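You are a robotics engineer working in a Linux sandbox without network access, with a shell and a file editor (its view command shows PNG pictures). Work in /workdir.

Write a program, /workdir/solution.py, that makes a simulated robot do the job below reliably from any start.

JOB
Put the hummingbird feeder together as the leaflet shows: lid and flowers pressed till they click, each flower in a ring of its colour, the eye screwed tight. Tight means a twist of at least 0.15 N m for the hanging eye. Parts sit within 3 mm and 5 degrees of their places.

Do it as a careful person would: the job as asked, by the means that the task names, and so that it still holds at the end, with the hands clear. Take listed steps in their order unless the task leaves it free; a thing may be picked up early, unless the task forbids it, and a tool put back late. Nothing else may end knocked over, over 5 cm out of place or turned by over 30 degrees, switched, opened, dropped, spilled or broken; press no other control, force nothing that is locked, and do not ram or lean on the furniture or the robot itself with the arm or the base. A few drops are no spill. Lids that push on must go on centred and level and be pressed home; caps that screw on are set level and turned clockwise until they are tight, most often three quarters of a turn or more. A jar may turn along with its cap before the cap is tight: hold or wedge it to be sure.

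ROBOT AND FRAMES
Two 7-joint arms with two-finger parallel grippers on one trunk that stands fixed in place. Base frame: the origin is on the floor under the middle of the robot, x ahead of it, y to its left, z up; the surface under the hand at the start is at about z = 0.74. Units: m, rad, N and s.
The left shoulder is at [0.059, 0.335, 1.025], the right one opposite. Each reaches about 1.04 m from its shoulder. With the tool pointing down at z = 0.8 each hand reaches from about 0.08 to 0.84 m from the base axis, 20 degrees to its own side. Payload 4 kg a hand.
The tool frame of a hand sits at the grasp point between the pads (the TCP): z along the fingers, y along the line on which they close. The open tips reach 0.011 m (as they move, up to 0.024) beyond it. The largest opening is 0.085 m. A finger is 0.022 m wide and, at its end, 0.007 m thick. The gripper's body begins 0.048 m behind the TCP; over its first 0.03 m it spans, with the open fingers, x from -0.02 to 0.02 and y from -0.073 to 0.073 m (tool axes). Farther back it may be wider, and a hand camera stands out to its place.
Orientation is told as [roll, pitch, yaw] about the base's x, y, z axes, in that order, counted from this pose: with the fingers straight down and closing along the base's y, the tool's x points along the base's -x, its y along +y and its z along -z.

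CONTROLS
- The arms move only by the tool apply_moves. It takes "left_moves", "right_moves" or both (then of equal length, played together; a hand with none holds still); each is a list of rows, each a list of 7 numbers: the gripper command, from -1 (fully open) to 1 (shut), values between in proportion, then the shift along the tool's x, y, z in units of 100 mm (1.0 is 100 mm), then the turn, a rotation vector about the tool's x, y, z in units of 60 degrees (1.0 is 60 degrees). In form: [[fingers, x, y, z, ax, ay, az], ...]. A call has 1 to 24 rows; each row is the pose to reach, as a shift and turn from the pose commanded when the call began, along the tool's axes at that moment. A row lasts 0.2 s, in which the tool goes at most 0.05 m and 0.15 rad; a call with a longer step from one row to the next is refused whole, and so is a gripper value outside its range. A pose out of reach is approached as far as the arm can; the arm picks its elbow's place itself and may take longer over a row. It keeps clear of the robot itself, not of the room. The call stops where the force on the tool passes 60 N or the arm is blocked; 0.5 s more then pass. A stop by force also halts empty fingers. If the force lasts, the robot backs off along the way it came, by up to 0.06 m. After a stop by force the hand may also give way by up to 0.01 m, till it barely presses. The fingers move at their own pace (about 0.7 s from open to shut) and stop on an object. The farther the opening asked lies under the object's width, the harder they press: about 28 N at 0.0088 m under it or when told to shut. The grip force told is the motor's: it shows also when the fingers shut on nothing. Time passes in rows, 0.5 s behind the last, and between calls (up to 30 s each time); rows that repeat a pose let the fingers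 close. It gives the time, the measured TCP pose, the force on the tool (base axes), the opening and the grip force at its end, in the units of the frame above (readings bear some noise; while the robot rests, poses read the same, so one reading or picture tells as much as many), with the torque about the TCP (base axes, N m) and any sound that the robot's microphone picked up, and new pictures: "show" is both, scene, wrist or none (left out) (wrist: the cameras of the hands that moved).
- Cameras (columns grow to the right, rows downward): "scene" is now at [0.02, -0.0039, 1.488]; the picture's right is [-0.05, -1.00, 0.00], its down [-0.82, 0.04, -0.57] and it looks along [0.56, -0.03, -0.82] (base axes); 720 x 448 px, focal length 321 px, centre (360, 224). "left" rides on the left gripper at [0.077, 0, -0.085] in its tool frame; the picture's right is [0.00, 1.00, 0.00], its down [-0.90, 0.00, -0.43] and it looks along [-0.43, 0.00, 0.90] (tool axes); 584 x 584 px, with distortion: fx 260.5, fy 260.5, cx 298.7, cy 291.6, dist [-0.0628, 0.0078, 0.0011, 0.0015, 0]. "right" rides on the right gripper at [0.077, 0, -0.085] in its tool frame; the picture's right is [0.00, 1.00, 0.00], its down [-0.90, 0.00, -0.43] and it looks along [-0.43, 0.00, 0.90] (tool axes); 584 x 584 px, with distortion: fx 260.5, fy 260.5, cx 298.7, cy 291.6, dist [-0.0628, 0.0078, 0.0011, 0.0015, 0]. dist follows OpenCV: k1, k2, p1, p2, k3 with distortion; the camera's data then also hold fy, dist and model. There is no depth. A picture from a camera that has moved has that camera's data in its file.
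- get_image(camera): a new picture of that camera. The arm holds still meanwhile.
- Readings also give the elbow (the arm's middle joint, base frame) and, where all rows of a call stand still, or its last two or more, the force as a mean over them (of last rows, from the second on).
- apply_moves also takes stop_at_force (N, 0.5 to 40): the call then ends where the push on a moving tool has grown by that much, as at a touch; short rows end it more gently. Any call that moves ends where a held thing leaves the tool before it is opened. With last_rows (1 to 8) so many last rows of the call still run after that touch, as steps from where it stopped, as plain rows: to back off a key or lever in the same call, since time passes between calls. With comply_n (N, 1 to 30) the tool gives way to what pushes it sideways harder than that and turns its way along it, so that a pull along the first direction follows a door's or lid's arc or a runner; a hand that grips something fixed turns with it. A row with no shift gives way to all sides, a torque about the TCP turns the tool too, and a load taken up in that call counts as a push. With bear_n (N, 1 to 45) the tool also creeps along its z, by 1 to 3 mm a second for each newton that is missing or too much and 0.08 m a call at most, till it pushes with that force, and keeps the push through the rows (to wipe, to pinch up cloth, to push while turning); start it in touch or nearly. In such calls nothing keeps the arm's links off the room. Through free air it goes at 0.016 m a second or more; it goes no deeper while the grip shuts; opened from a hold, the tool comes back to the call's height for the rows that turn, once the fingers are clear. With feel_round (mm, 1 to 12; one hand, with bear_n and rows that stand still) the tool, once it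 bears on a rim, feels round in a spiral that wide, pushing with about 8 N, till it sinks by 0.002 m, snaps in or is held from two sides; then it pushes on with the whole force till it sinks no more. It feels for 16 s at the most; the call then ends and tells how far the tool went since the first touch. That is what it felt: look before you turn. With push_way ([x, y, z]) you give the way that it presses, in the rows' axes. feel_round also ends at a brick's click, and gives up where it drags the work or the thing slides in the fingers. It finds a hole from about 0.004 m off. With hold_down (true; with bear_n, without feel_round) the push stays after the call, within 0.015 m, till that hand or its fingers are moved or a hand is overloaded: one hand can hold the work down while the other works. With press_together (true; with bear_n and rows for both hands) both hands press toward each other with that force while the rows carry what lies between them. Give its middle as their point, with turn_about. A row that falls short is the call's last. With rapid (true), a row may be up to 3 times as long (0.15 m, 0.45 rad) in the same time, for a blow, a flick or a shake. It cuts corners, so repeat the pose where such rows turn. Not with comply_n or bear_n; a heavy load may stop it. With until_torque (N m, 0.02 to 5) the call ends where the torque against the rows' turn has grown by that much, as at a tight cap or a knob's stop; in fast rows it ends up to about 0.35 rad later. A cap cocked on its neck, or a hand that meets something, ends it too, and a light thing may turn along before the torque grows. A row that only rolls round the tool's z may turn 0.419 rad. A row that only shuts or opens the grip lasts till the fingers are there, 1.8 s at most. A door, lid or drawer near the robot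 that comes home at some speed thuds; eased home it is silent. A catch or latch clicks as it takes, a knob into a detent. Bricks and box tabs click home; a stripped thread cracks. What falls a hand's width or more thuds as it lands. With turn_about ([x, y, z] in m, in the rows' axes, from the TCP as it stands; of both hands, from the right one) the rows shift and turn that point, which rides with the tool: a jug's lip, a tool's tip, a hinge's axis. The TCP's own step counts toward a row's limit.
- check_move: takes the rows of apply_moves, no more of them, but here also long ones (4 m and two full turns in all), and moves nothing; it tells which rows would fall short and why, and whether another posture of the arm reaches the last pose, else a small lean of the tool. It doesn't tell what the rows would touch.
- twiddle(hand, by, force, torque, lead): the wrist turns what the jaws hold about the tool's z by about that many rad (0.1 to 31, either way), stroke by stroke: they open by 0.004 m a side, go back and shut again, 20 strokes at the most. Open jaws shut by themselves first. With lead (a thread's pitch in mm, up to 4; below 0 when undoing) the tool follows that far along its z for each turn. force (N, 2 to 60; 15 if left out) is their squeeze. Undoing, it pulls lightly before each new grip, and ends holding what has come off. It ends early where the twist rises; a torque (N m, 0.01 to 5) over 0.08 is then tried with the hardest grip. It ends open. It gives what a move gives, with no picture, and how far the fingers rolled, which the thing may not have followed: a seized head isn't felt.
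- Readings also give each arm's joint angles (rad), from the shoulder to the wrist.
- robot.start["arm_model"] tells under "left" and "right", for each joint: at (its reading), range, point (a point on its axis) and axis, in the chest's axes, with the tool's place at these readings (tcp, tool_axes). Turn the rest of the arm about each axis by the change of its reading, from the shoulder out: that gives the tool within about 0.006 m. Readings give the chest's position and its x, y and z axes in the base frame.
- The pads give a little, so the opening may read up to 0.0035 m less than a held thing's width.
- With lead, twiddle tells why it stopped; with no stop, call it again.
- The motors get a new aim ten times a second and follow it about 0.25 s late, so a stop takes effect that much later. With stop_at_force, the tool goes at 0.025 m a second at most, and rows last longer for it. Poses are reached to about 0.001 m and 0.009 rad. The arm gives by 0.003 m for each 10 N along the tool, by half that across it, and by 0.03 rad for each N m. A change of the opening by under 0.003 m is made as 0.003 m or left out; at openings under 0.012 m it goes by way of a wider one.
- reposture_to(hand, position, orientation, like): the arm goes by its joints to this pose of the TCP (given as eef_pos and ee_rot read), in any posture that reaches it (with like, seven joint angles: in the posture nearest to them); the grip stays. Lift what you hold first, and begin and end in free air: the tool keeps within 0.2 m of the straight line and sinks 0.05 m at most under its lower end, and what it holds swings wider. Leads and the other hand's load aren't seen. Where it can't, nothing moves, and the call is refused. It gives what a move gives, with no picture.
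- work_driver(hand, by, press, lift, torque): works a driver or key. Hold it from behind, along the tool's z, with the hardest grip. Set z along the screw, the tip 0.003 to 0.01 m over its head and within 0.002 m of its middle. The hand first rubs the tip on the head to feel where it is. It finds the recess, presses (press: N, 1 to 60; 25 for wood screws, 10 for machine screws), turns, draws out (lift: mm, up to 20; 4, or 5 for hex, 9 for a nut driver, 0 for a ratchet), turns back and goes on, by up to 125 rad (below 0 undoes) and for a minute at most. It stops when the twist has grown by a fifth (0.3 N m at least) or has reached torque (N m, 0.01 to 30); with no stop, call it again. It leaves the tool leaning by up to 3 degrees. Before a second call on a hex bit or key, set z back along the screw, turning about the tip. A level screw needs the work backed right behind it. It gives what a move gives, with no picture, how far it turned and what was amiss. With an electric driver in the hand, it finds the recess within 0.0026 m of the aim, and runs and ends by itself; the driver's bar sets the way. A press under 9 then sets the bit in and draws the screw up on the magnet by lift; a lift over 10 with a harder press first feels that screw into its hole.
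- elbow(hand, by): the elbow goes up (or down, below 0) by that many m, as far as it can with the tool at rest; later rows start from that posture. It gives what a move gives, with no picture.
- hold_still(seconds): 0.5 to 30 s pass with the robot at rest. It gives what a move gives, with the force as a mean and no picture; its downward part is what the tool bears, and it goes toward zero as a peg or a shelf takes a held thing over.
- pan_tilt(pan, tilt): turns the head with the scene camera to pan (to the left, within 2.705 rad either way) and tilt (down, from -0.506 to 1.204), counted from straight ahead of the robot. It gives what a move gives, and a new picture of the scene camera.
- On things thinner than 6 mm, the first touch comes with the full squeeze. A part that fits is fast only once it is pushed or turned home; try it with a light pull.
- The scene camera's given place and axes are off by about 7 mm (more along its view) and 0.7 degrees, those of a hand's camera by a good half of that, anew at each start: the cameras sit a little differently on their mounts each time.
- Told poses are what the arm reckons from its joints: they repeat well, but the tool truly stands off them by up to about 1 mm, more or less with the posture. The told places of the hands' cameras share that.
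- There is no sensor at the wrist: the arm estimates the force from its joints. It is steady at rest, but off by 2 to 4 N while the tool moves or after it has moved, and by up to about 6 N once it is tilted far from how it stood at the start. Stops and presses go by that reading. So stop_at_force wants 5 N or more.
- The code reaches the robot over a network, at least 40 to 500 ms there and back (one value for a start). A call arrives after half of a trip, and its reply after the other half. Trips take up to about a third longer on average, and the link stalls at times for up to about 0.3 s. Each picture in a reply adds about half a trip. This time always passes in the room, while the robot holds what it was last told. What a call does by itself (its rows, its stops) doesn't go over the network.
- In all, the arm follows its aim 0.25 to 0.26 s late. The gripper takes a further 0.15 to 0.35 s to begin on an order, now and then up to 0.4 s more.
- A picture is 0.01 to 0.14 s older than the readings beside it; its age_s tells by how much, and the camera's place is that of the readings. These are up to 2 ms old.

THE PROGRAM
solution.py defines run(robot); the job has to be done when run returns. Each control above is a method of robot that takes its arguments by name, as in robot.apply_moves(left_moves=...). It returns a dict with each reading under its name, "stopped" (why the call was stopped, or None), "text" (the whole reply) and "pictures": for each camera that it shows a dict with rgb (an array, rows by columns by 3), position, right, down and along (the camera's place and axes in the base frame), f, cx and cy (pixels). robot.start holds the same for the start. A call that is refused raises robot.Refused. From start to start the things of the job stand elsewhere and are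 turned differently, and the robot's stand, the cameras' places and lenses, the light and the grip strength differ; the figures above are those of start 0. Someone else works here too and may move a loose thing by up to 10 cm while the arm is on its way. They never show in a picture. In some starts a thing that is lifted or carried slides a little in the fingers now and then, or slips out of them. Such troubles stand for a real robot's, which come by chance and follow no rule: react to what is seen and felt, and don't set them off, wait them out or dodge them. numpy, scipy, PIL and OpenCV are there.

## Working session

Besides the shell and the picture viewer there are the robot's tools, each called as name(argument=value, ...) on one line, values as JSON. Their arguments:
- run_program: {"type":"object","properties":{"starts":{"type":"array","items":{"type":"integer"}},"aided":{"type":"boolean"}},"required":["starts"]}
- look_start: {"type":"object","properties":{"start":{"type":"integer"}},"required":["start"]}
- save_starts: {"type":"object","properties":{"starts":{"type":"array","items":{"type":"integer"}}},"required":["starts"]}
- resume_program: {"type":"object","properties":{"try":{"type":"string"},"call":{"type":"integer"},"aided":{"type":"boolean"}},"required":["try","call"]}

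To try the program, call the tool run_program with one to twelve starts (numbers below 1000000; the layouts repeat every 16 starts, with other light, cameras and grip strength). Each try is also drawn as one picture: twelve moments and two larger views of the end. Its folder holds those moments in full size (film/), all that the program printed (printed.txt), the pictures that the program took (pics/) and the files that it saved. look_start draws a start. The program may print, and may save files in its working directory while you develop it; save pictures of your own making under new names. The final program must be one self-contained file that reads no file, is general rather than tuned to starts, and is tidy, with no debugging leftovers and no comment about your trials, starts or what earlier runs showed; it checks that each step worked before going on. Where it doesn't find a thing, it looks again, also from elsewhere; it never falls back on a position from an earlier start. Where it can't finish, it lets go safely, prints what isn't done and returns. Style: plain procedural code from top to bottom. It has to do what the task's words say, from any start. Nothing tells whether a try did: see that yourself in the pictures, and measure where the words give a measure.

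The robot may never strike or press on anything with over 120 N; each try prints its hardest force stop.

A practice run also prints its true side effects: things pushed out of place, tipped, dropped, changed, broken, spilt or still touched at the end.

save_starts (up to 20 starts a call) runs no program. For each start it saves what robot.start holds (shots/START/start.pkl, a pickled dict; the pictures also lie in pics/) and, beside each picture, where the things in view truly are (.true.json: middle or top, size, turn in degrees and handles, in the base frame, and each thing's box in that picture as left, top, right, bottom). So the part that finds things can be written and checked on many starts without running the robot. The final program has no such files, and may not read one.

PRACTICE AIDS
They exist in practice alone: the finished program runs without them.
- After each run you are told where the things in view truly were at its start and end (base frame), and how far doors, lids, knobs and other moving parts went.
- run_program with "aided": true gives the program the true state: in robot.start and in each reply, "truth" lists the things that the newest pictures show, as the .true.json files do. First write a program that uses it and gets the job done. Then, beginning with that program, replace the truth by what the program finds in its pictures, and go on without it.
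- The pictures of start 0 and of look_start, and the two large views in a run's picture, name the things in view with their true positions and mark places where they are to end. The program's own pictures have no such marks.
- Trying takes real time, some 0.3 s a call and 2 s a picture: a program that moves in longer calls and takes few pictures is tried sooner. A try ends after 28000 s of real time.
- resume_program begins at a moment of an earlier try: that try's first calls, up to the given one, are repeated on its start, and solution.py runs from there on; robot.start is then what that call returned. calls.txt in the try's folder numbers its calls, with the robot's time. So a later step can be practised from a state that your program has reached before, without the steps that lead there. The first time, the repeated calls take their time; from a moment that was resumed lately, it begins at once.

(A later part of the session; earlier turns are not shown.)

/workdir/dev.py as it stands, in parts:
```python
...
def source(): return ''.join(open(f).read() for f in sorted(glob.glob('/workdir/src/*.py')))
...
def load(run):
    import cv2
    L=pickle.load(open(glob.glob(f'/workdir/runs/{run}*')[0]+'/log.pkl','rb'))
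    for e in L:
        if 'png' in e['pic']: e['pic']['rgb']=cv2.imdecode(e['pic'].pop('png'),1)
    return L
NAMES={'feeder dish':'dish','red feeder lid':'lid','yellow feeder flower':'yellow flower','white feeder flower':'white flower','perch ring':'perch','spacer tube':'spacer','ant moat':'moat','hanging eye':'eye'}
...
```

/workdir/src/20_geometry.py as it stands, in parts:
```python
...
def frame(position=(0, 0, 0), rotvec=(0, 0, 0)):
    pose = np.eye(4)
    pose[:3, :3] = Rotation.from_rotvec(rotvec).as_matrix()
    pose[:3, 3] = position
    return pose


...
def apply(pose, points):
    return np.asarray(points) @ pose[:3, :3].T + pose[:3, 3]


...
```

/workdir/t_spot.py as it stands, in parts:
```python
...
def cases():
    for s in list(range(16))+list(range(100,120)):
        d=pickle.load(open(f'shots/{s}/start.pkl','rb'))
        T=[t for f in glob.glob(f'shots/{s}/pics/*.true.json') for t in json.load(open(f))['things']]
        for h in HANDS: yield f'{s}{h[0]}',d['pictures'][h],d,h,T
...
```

View /workdir/pics/b.png

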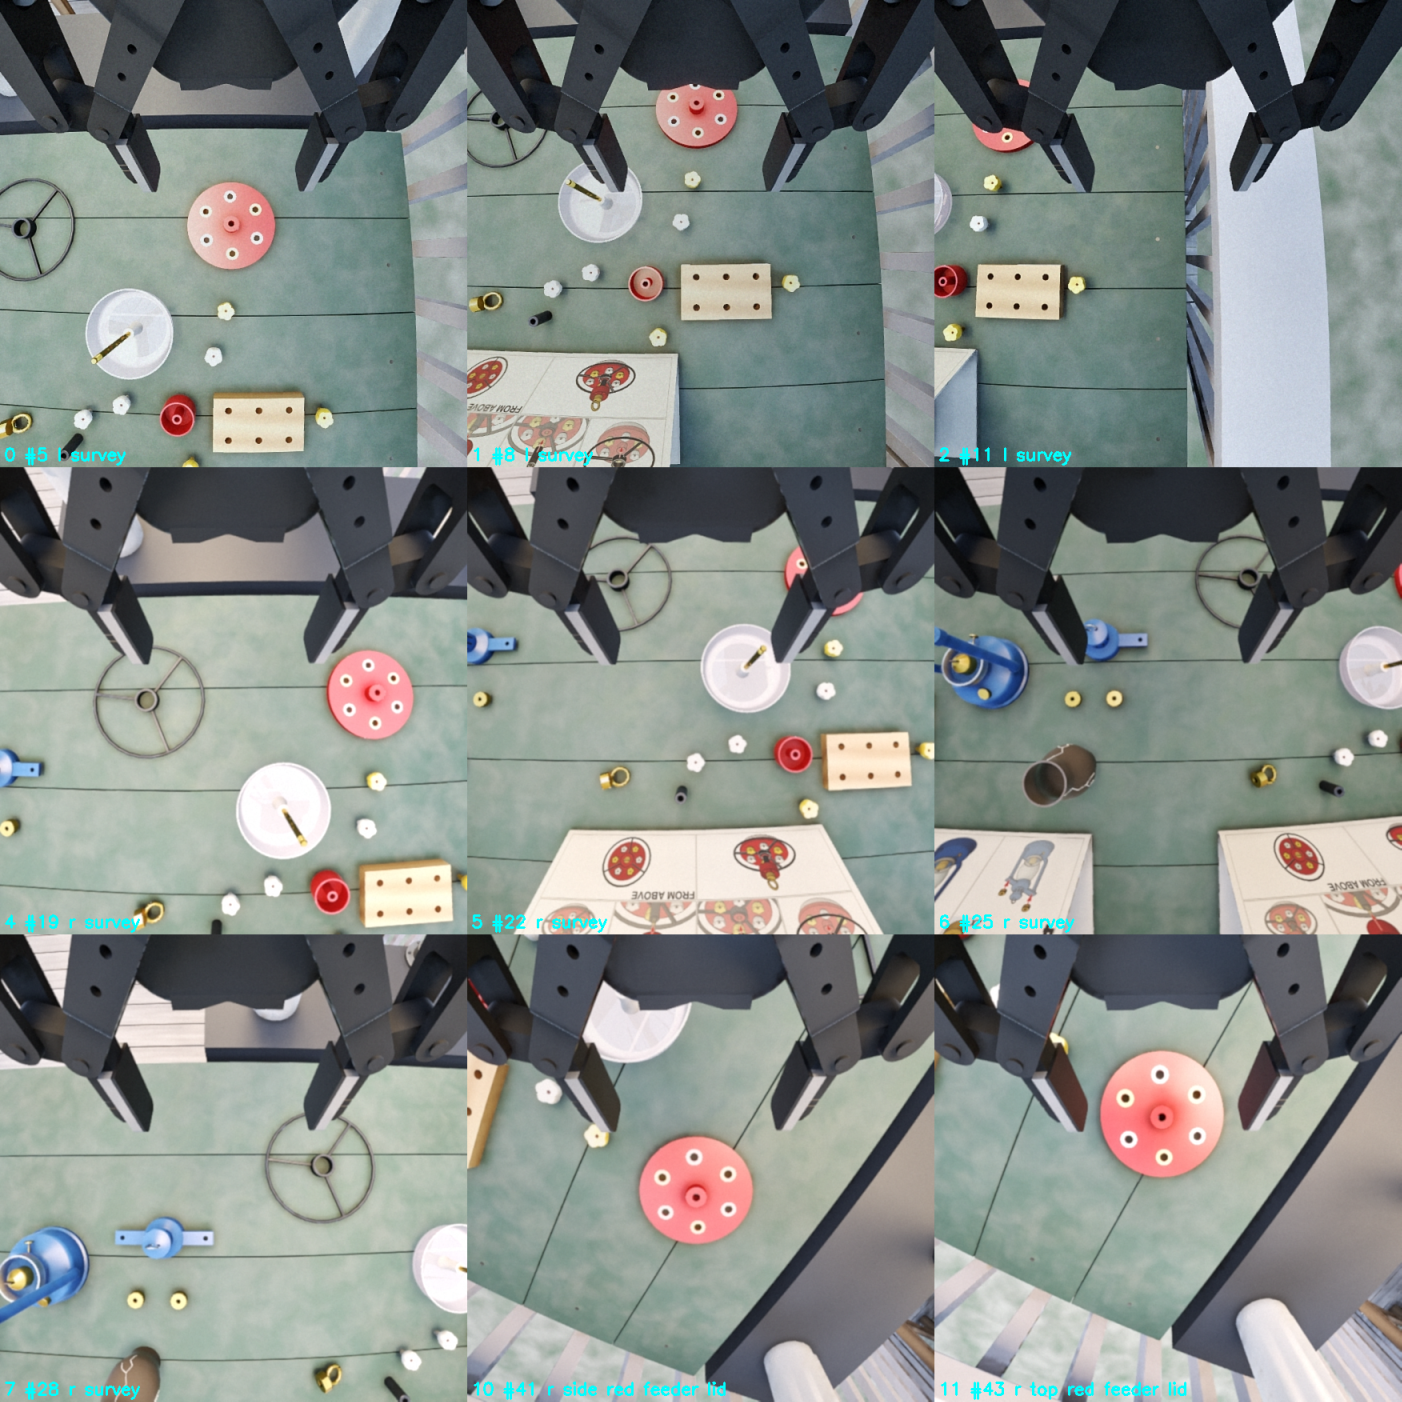

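View /workdir/pics/a.png

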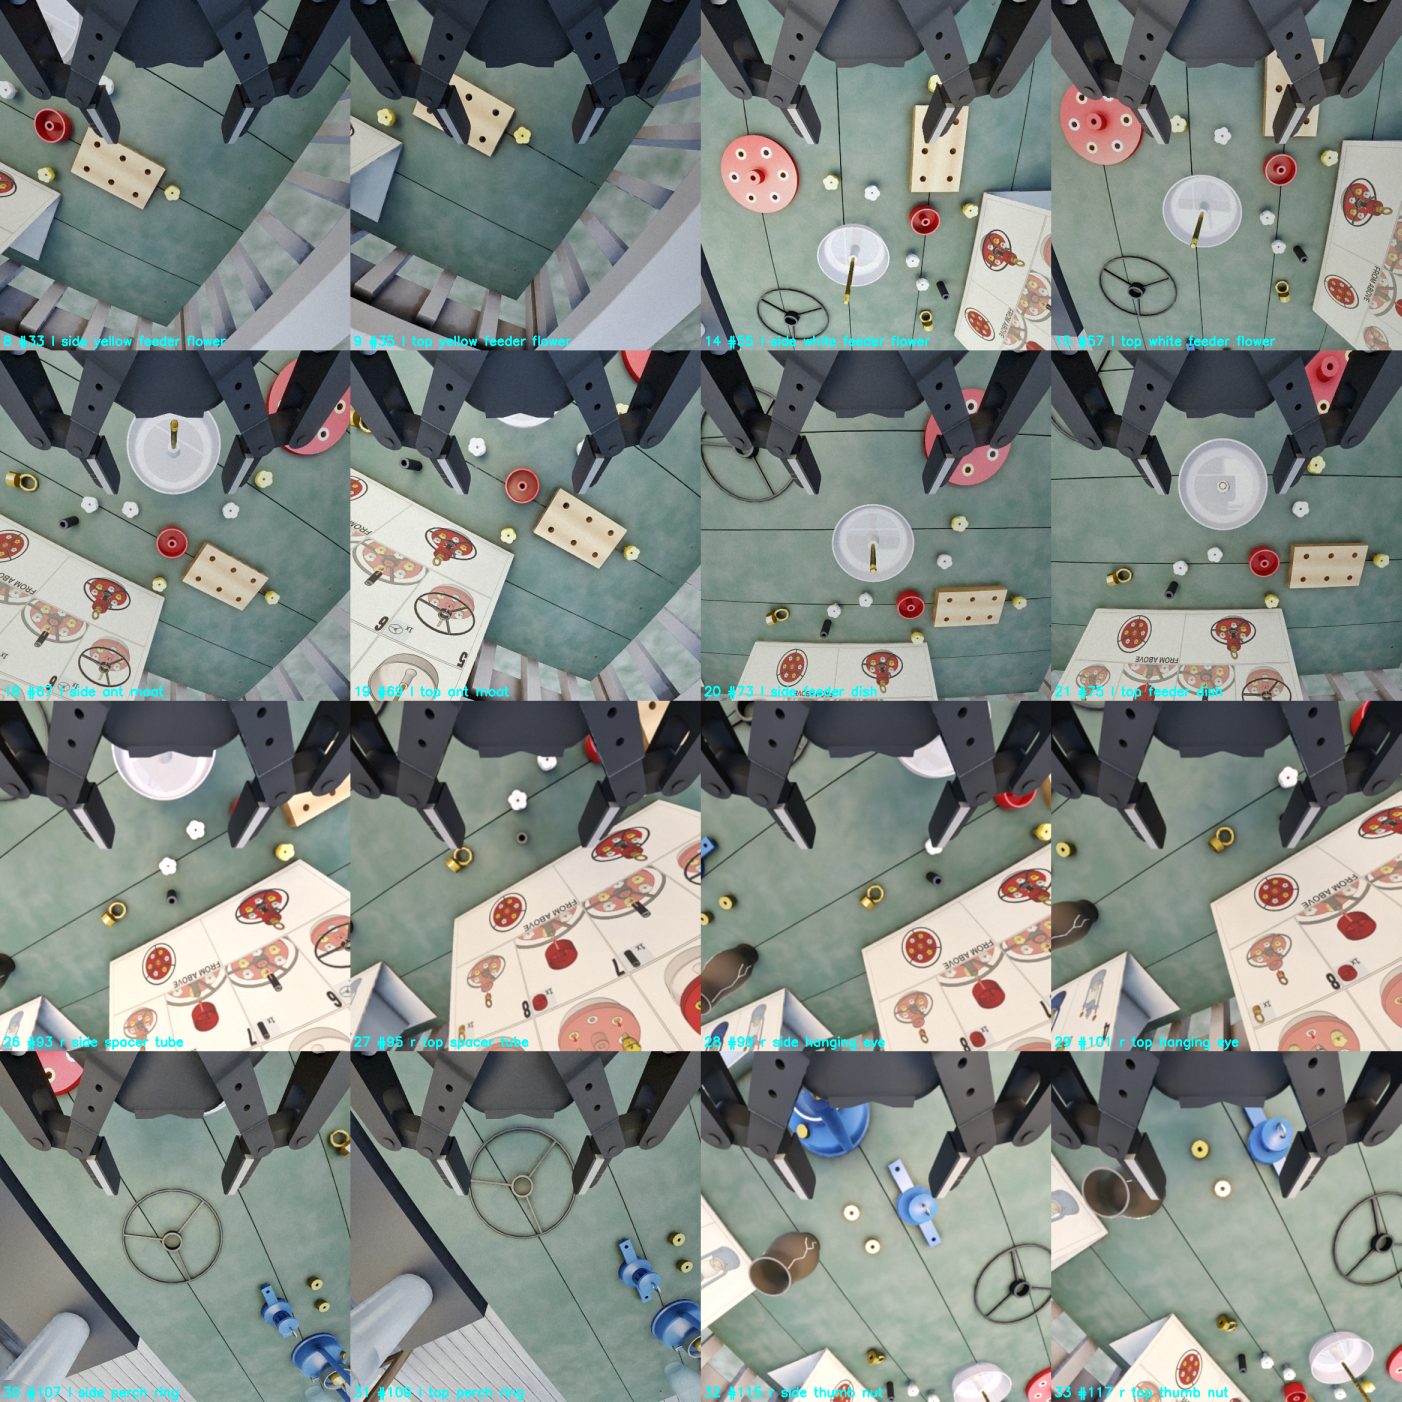

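```bash
cd /workdir; cat runs/005_start11/solution.py; echo ------; cat lib.py | head -150; echo; for i in 012 013 014; do echo "--- $i"; cat runs/${i}_start11/solution.py; done
```

```text
exec(open('/workdir/lib.py').read())
import pickle
LOG=[]
def snap(h,tag):
    r=S.robot.get_image(camera=h)
    LOG.append(dict(tag=tag,h=h,pic=r['pictures'][h],pose=pose(h),w=S.r[h+'_gripper_width'],q=S.r[h+'_joint angles'],truth=r.get('truth')))
    return r
def view(h,target,pitch,yaw,off,name):
    R=rot_of([0,pitch,yaw])
    p=np.array(target)-R@np.array(off)
    goto(h,p,R)
    r=snap(h,name)
def run(robot):
    init(robot)
    T={t['name']:t for t in robot.start['truth']}
    lid=np.array(T['red feeder lid']['centre'])
    goto('right',[0.45,-0.45,1.05])
    for h in ['left','right']:
        s=1 if h=='left' else 1
        for pitch,yaw,off in [(0,0,[0.02,0,0.17]),(0,-0.8,[0.02,0,0.15]),(0,0.8,[0.02,0,0.15]),(0.5,0.8,[0.0,0,0.13]),(0.5,0,[0.0,0,0.08]),(0,0,[0.02,0,0.05]),(-0.4,0,[0.02,0,0.08]),(0,0,[0.08,0.0,0.09]),(0,0,[0.02,0.0,0.2])]:
            view(h,lid,pitch,yaw,off,'lid')
        for g in [0,1,-1]:
            S.grip[h]=g
            S.r=robot.apply_moves(**{h+'_moves':[[g,0,0,0,0,0,0]]})
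            snap(h,'fingers')
        print(S.r['text'])
        goto(h,[0.4,0.6 if h=='left' else -0.45,1.05])
    pickle.dump(LOG,open('log.pkl','wb'))
------
import numpy as np, cv2, pickle
from scipy.spatial.transform import Rotation as Rot
np.set_printoptions(precision=4,suppress=True,linewidth=160)
DOWN = np.diag([-1.0, 1.0, -1.0])
Z=np.array([0,0,1.])
def rot_of(rpy):
    return Rot.from_euler('xyz', rpy).as_matrix() @ DOWN
class St: pass
S = St()
LOG=[]
def init(robot):
    S.robot = robot; S.r = robot.start
    S.grip = {h: (-1.0 if S.r[h+'_gripper_width']>0.08 else 1.0 if S.r[h+'_grasp_force']>5 else gcmd(S.r[h+'_gripper_width'])) for h in ['left','right']}
def gcmd(w): return float(np.clip(1-2*w/0.085,-1,1))
def pose(h):
    return np.array(S.r[h+'_eef_pos']), rot_of(S.r[h+'_ee_rot'])
def tip(w): return 0.011+np.sqrt(0.05715**2-(w/2-0.0049)**2)-0.0435
def brief(h,tag=''):
    r=S.r
    extra={k:v for k,v in r.items() if k not in S.robot.start and 'joints allow' not in k and 'mean force' not in k and k!='pictures' and not k.startswith('stopped')}
    print(f"{r['clock']:6.1f} {tag:10s} {h[0]} p",r[h+'_eef_pos'],'rot',r[h+'_ee_rot'],'F',r[h+'_ft_force'],'T',r[h+'_ft_torque'],'w',r[h+'_gripper_width'],r[h+'_grasp_force'],(r['stopped'] or '')[:60],extra or '')
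def goto(h, p, R=None, grip=None, step=0.045, rest=0, tag='', **kw):
    p0, R0 = pose(h)
    if R is None: R = R0
    if grip is not None: S.grip[h] = grip
    d = R0.T @ (np.array(p) - p0); rv = Rot.from_matrix(R0.T @ R).as_rotvec()
    n = max(1, int(np.ceil(max(np.linalg.norm(d)/step, np.linalg.norm(rv)/0.14))))
    m = min(n+rest, 24)
    rows = [[S.grip[h], *(d*min(i+1,n)/n*10), *(rv*min(i+1,n)/n/np.radians(60))] for i in range(m)]
    S.r = S.robot.apply_moves(**{h+'_moves': [[float(x) for x in r] for r in rows]}, **kw)
    if tag or S.r['stopped']: brief(h,tag)
    if not S.r['stopped'] and n > 24: return goto(h, p, R, grip, step, rest, tag, **kw)
    return S.r
def fine(h,p,R,tag=''):
    goto(h,p,R,rest=1)
    for i in range(2):
        e=p-pose(h)[0]
        if np.linalg.norm(e)<0.0003: break
        goto(h,p,R,rest=1)
    if tag: brief(h,tag); print('     err',(p-pose(h)[0])*1000)
def grip(h,w,tag=''):
    S.grip[h]=gcmd(w)
    S.r=S.robot.apply_moves(**{h+'_moves':[[S.grip[h],0,0,0,0,0,0]]*2})
    if tag: brief(h,tag)
def still(h,n,tag='',**kw):
    S.r=S.robot.apply_moves(**{h+'_moves':[[S.grip[h],0,0,0,0,0,0]]*n},**kw)
    if tag: brief(h,tag)
    return S.r
def snap(h,tag):
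    r=S.robot.get_image(camera=h)
    LOG.append(dict(tag=tag,h=h,pic=r['pictures'][h],pose=pose(h) if h!='scene' else None,w=S.r.get(h+'_gripper_width'),truth=r.get('truth')))
    pickle.dump(LOG,open('log.pkl','wb'))
    return r
def truth(h='scene',tag='',show=()):
    r=snap(h,tag)
    for t in r['truth']:
        if any(s in t['name'] for s in show): print('      truth',t['name'],t['centre'],t['yaw'],t['tilt'],t['foot_top_z'],{k:v for k,v in t.items() if k not in('name','centre','yaw','tilt','foot_top_z','size')} or '')
    return r['truth']
def one(T,name): return [t for t in T if t['name']==name][0]

--- 012
exec(open('/workdir/lib.py').read())
import time
def run(robot):
    init(robot)
    h='left'
    p,R=pose(h); p=p.copy()
    def go(q,R2,n=None,rest=0,tag='',**kw):
        nonlocal p,R
        d=R.T@(q-p); rv=Rot.from_matrix(R.T@R2).as_rotvec()
        n=n or max(1,int(np.ceil(max(np.linalg.norm(d)/0.045,np.linalg.norm(rv)/0.14))))
        rows=[[-1.0,*(d*min(i+1,n)/n*10),*(rv*min(i+1,n)/n/np.radians(60))] for i in range(n+rest)]
        S.r=robot.apply_moves(left_moves=[[float(x) for x in r] for r in rows],**kw)
        p,R=q.copy(),R2
        a,b=pose(h)
        print(tag,((a-p)*1000).round(1),(Rot.from_matrix(b@R.T).as_rotvec()*1000).round(0),S.r['left_ft_force'],S.r['clock'])
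    go(np.array([0.45,0.1,0.95]),rot_of([0,0.4,1.5]),tag='far')
    for k in range(3): go(p,R,tag='still')
    for k in range(4): go(p+[0.0005,0,0],R,tag='x.5')
    for k in range(4): go(p+[0,0.001,0],R,tag='y1')
    for k in range(4): go(p+[0,0,-0.002],R,tag='z2')
    for k in range(3): go(p+[0,0,-0.01],R,n=5,tag='z10 slow')
    for k in range(3): go(p+[0,0,0.01],R,tag='z10')
    for k in range(3):
        go(p+[0,0,0.02],R,tag='up'); go(p+[0,0,-0.02],R,n=10,tag='down',stop_at_force=6)
    for k in range(3):
        go(p+[0,0,0.02],R,tag='up',rest=3); go(p+[0,0,-0.02],R,n=10,tag='down',rest=3)
    t=time.time()
    r=robot.check_move(left_moves=[[-1,0,0,1,0,0,0],[-1,0,0,1,0,0,-2.5]]); print(time.time()-t,r)
    r=robot.check_move(left_moves=[[-1,0,0,1,0,0,0],[-1,0,0,1,0,0,2.9],[-1,0,0,1,0,0,4.5]]); print(time.time()-t,r)
    r=robot.check_move(left_moves=[[-1,0,0,1,0,0,0],[-1,0,0,8,0,0,0]]); print(time.time()-t,r)
    t=time.time(); robot.hold_still(seconds=10); print(time.time()-t)
    t=time.time(); robot.get_image(camera='left'); print(time.time()-t)
--- 013
exec(open('/workdir/lib.py').read())
def run(robot):
    init(robot)
    h='right'
    p,R=pose(h)
    RE=np.array([[0,-0.4015,-0.9159],[1,0,0],[0,-0.9159,0.4015]]); pE=np.array([0.006,0,0.0136])
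    th=np.radians(50); u2=np.array([0,np.sin(th),np.cos(th)]); a2=np.array([-1.,0,0]); E2=np.column_stack([a2,np.cross(u2,a2),u2])
    H=np.array([0.58,-0.0,0.93])
    R1=E2@RE.T; p1=H-R1@pE
    for yaw in [-1.3,-2.8,-4.3]:
        goto(h,[0.6,-0.1,0.97],rot_of([0,0,yaw]))
    goto(h,p1,R1,tag='offer')
    print(S.r['right_joint angles'])
    truth(h,'offer',['eye'])
    # taker
    z=-u2; x=np.array([-1.,0,0]); R2=np.column_stack([x,np.cross(z,x),z])
    p2=H+u2*(0.024+tip(0.005))
    goto('left',p2+0.06*u2,R2,grip=gcmd(0.025),tag='taker')
    print(S.r['left_joint angles'])
    goto('left',p2+0.04*u2,R2,rest=1)
    truth('left','taker',['eye'])
    truth('scene','taker',['eye'])
    fine('left',p2,R2,'at')
    snap('left','at'); snap('right','at')
    grip('left',0,'shut'); brief('right')
    grip('right',0.045,'open'); brief('left')
    goto('right',p1-R1[:,2]*0.08,R1)
    truth('left','taken',['eye'])
    goto('right',[0.45,-0.3,1.0],rot_of([0,0,-4.0]))
    goto('left',[0.435,-0.022,0.865+0.024+tip(0.005)+0.03],DOWN)
    fine('left',np.array([0.435,-0.022,0.865+0.024+tip(0.005)]),DOWN,'over')
    truth('left','over',['eye','dish'])
--- 014
exec(open('/workdir/lib.py').read())
def turn(h,ang,step=0.3,drop=0.0,tag='turn',**kw):
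    n=int(np.ceil(abs(ang)/step))
    S.r=S.robot.apply_moves(**{h+'_moves':[[S.grip[h],0,0,float(drop*10*(i+1)/n),0,0,float(ang*(i+1)/n/np.radians(60))] for i in range(n)]},**kw)
    brief(h,tag)
def run(robot):
    init(robot)
    h='left'
    turn(h,-np.pi); turn(h,-np.pi/2)
    R=pose(h)[1]; R=rot_of([0,0,-np.pi/2])
    fine(h,np.array([0.435,-0.0215,0.9137]),R,'over')
    truth(h,'over',['eye','dish'])
    goto(h,pose(h)[0]-0.015*Z,R,step=0.0015,stop_at_force=5,tag='down')
    truth(h,'down',['eye','dish'])
    for rep in range(4):
        for k in range(3):
            turn(h,np.pi/3,bear_n=5,until_torque=0.25)
            truth(h,'turn',['eye','dish'])
            if S.r['stopped']: break
        if S.r['stopped']: break
        grip(h,0.045,'open')
        truth(h,'open',['eye','dish'])
        turn(h,-np.pi,0.4)
        grip(h,0,'shut')
    print(S.r['text'])
```

```bash
cd /workdir; cat > t_gaps.py <<'E'
from dev import *
exec(source())
for s in range(16):
    T=[t for f in glob.glob(f'shots/{s}/pics/*.true.json') for t in json.load(open(f))['things']]
    T=list({(t['name'],tuple(t['centre'])):t for t in T}.values())
    rack=[t for t in T if 'rack' in t['name']][0]
    out=[]
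    R=frame(rack['centre'],np.radians(rack['yaw'])*UP)
    rad={'dish':.072,'lid':.076,'perch':.0985,'moat':.028,'eye':.026,'spacer':.009}
    P=[t for t in T if t['name'] in NAMES]
    for t in P:
        k=NAMES[t['name']]; r=rad.get(k,.013)
        q=np.abs(apply(inv(R),t['centre'])[:2])-np.array(rack['size'][:2])/2
        g=norm(np.maximum(q,0))-r
        g2,k2=min((norm(np.subtract(t['centre'],u['centre'])[:2])-r-rad.get(NAMES[u['name']],.013),NAMES[u['name']]) for u in P if u is not t)
        if g<0.025: out.append(f'{k[:8]}-rack {g*1000:.0f}')
        if g2<0.025 and k<=k2: out.append(f'{k[:8]}-{k2[:8]} {g2*1000:.0f}')
    e=[t for t in P if 'eye' in t['name']][0]; d=[t for t in P if 'dish' in t['name']][0]
    print(s,len(P),'eye',e['centre'][:2],e['yaw'],'dish',d['centre'][:2],rack['size'],rack['yaw'],out)
E
python3 t_gaps.py
```

```text
0 12 eye [0.501, -0.127] -176.0 dish [0.507, 0.003] [0.15, 0.09, 0.016] -90.0 []
1 12 eye [0.68, -0.079] 69.0 dish [0.469, -0.045] [0.15, 0.09, 0.016] -90.0 ['eye-spacer 21']
2 12 eye [0.76, -0.274] 128.0 dish [0.488, -0.02] [0.15, 0.09, 0.016] -90.0 ['yellow f-rack 19']
3 12 eye [0.73, -0.283] 154.0 dish [0.508, 0.119] [0.15, 0.09, 0.016] -90.0 ['yellow f-rack 25', 'white fl-yellow f 24']
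4 12 eye [0.683, -0.096] 91.0 dish [0.5, -0.03] [0.15, 0.09, 0.016] -90.0 []
5 12 eye [0.645, -0.021] 122.0 dish [0.455, 0.044] [0.077, 0.077, 0.11] -90.0 []
6 12 eye [0.625, 0.131] -45.0 dish [0.466, 0.143] [0.15, 0.09, 0.016] -90.0 ['white fl-yellow f 21']
7 12 eye [0.731, -0.251] -167.0 dish [0.555, -0.04] [0.15, 0.09, 0.016] -90.0 ['yellow f-rack 19']
8 12 eye [0.699, -0.16] -105.0 dish [0.529, -0.051] [0.15, 0.09, 0.016] -90.0 []
9 12 eye [0.762, -0.322] 106.0 dish [0.591, -0.061] [0.15, 0.09, 0.016] -90.0 []
10 12 eye [0.726, -0.319] 139.0 dish [0.488, -0.07] [0.15, 0.09, 0.016] -90.0 ['yellow f-rack 19']
11 12 eye [0.763, -0.218] 105.0 dish [0.438, -0.022] [0.15, 0.09, 0.016] -90.0 ['yellow f-rack 24']
12 12 eye [0.657, -0.32] 107.0 dish [0.53, 0.009] [0.15, 0.09, 0.016] -90.0 []
13 12 eye [0.702, -0.284] -90.0 dish [0.451, -0.046] [0.15, 0.09, 0.016] -90.0 ['spacer-rack 22', 'white fl-rack 19']
14 12 eye [0.636, -0.06] -178.0 dish [0.5, -0.058] [0.15, 0.09, 0.016] -90.0 ['eye-yellow f 17']
15 12 eye [0.699, -0.146] -71.0 dish [0.431, 0.113] [0.15, 0.09, 0.016] -90.0 []
```

```bash
cd /workdir; python3 - <<'E'
import pickle,glob,cv2,numpy as np
ims=[]
for run in ['006','007','008','009','010','011','013']:
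    f=glob.glob(f'runs/{run}*/log.pkl')
    if not f: continue
    L=pickle.load(open(f[0],'rb'))
    print(run,[(i,e['tag'],e['h'][0]) for i,e in enumerate(L) if e['h']!='scene'])
E
```

```text
006 [(0, 'eye', 'r'), (1, 'eye', 'r'), (2, 'eye', 'r'), (3, 'eye', 'r'), (4, 'moat', 'r'), (5, 'moat', 'r'), (6, 'spacer', 'r'), (7, 'spacer', 'r'), (8, 'flower', 'r'), (9, 'flower', 'r'), (10, 'perch', 'r'), (11, 'perch', 'r'), (12, 'dish', 'r'), (13, 'dish', 'r'), (14, 'lid', 'l'), (15, 'lid', 'l')]
007 [(0, 'above lid', 'l'), (1, 'grip lid', 'l'), (2, 'lifted', 'l'), (3, 'over', 'l'), (5, 'thread', 'l'), (6, 'down', 'l'), (13, 'end', 'l')]
008 [(0, 'above', 'l'), (1, 'over port', 'l'), (2, 'in port', 'l'), (3, 'after', 'l'), (4, 'above', 'l'), (5, 'over port', 'l'), (6, 'in port', 'l'), (7, 'after', 'l'), (8, 'above', 'l'), (9, 'over port', 'l'), (10, 'in port', 'l'), (11, 'after', 'l'), (12, 'above', 'l'), (13, 'over port', 'l'), (14, 'in port', 'l'), (15, 'after', 'l'), (16, 'above', 'l'), (17, 'over port', 'l'), (18, 'in port', 'l'), (19, 'after', 'l'), (20, 'above', 'l'), (21, 'over port', 'l'), (22, 'in port', 'l'), (23, 'after', 'l')]
009 [(0, 'pressed', 'l'), (1, 'pulled', 'l')]
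010 [(0, 'gripper side', 'r'), (1, 'gripper front', 'r'), (2, 'above', 'r'), (3, 'over', 'r'), (4, 'thread', 'r'), (5, 'down', 'r'), (6, 'after', 'r'), (7, 'above', 'r'), (8, 'over', 'r'), (9, 'thread', 'r'), (10, 'down', 'r'), (11, 'after', 'r'), (12, 'above', 'r'), (13, 'over', 'r'), (14, 'thread', 'r'), (15, 'down', 'r'), (16, 'after', 'r')]
011 [(0, 'above', 'r'), (1, 'over', 'r'), (2, 'down', 'r'), (3, 'after', 'r'), (4, 'above eye', 'r'), (5, 'eye lifted', 'r'), (6, 'offer', 'r'), (7, 'taker', 'l'), (9, 'at', 'l'), (10, 'at', 'r'), (11, 'taken', 'l'), (12, 'over', 'l')]
013 [(0, 'offer', 'r'), (1, 'taker', 'l'), (3, 'at', 'l'), (4, 'at', 'r'), (5, 'taken', 'l'), (6, 'over', 'l')]
```

```bash
cd /workdir; python3 - <<'E'
import pickle,glob,cv2,numpy as np
def L(run): return pickle.load(open(glob.glob(f'runs/{run}*/log.pkl')[0],'rb'))
sel=[('007',2),('007',3),('007',13),('008',13),('008',15),('010',3),('010',6),('010',8),('011',3)]
ims=[]
for r,i in sel:
    e=L(r)[i]; im=e['pic']['rgb'][::-1,::-1,::-1].copy(); cv2.putText(im,f"{r} {i} {e['tag']}",(5,575),0,0.7,(255,255,0),2); ims.append(im)
o=np.vstack([np.hstack(ims[i:i+3]) for i in range(0,9,3)])
cv2.imwrite('pics/a.png',cv2.resize(o,None,fx=.8,fy=.8,interpolation=cv2.INTER_AREA))
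E
```

```text
(no output)
```

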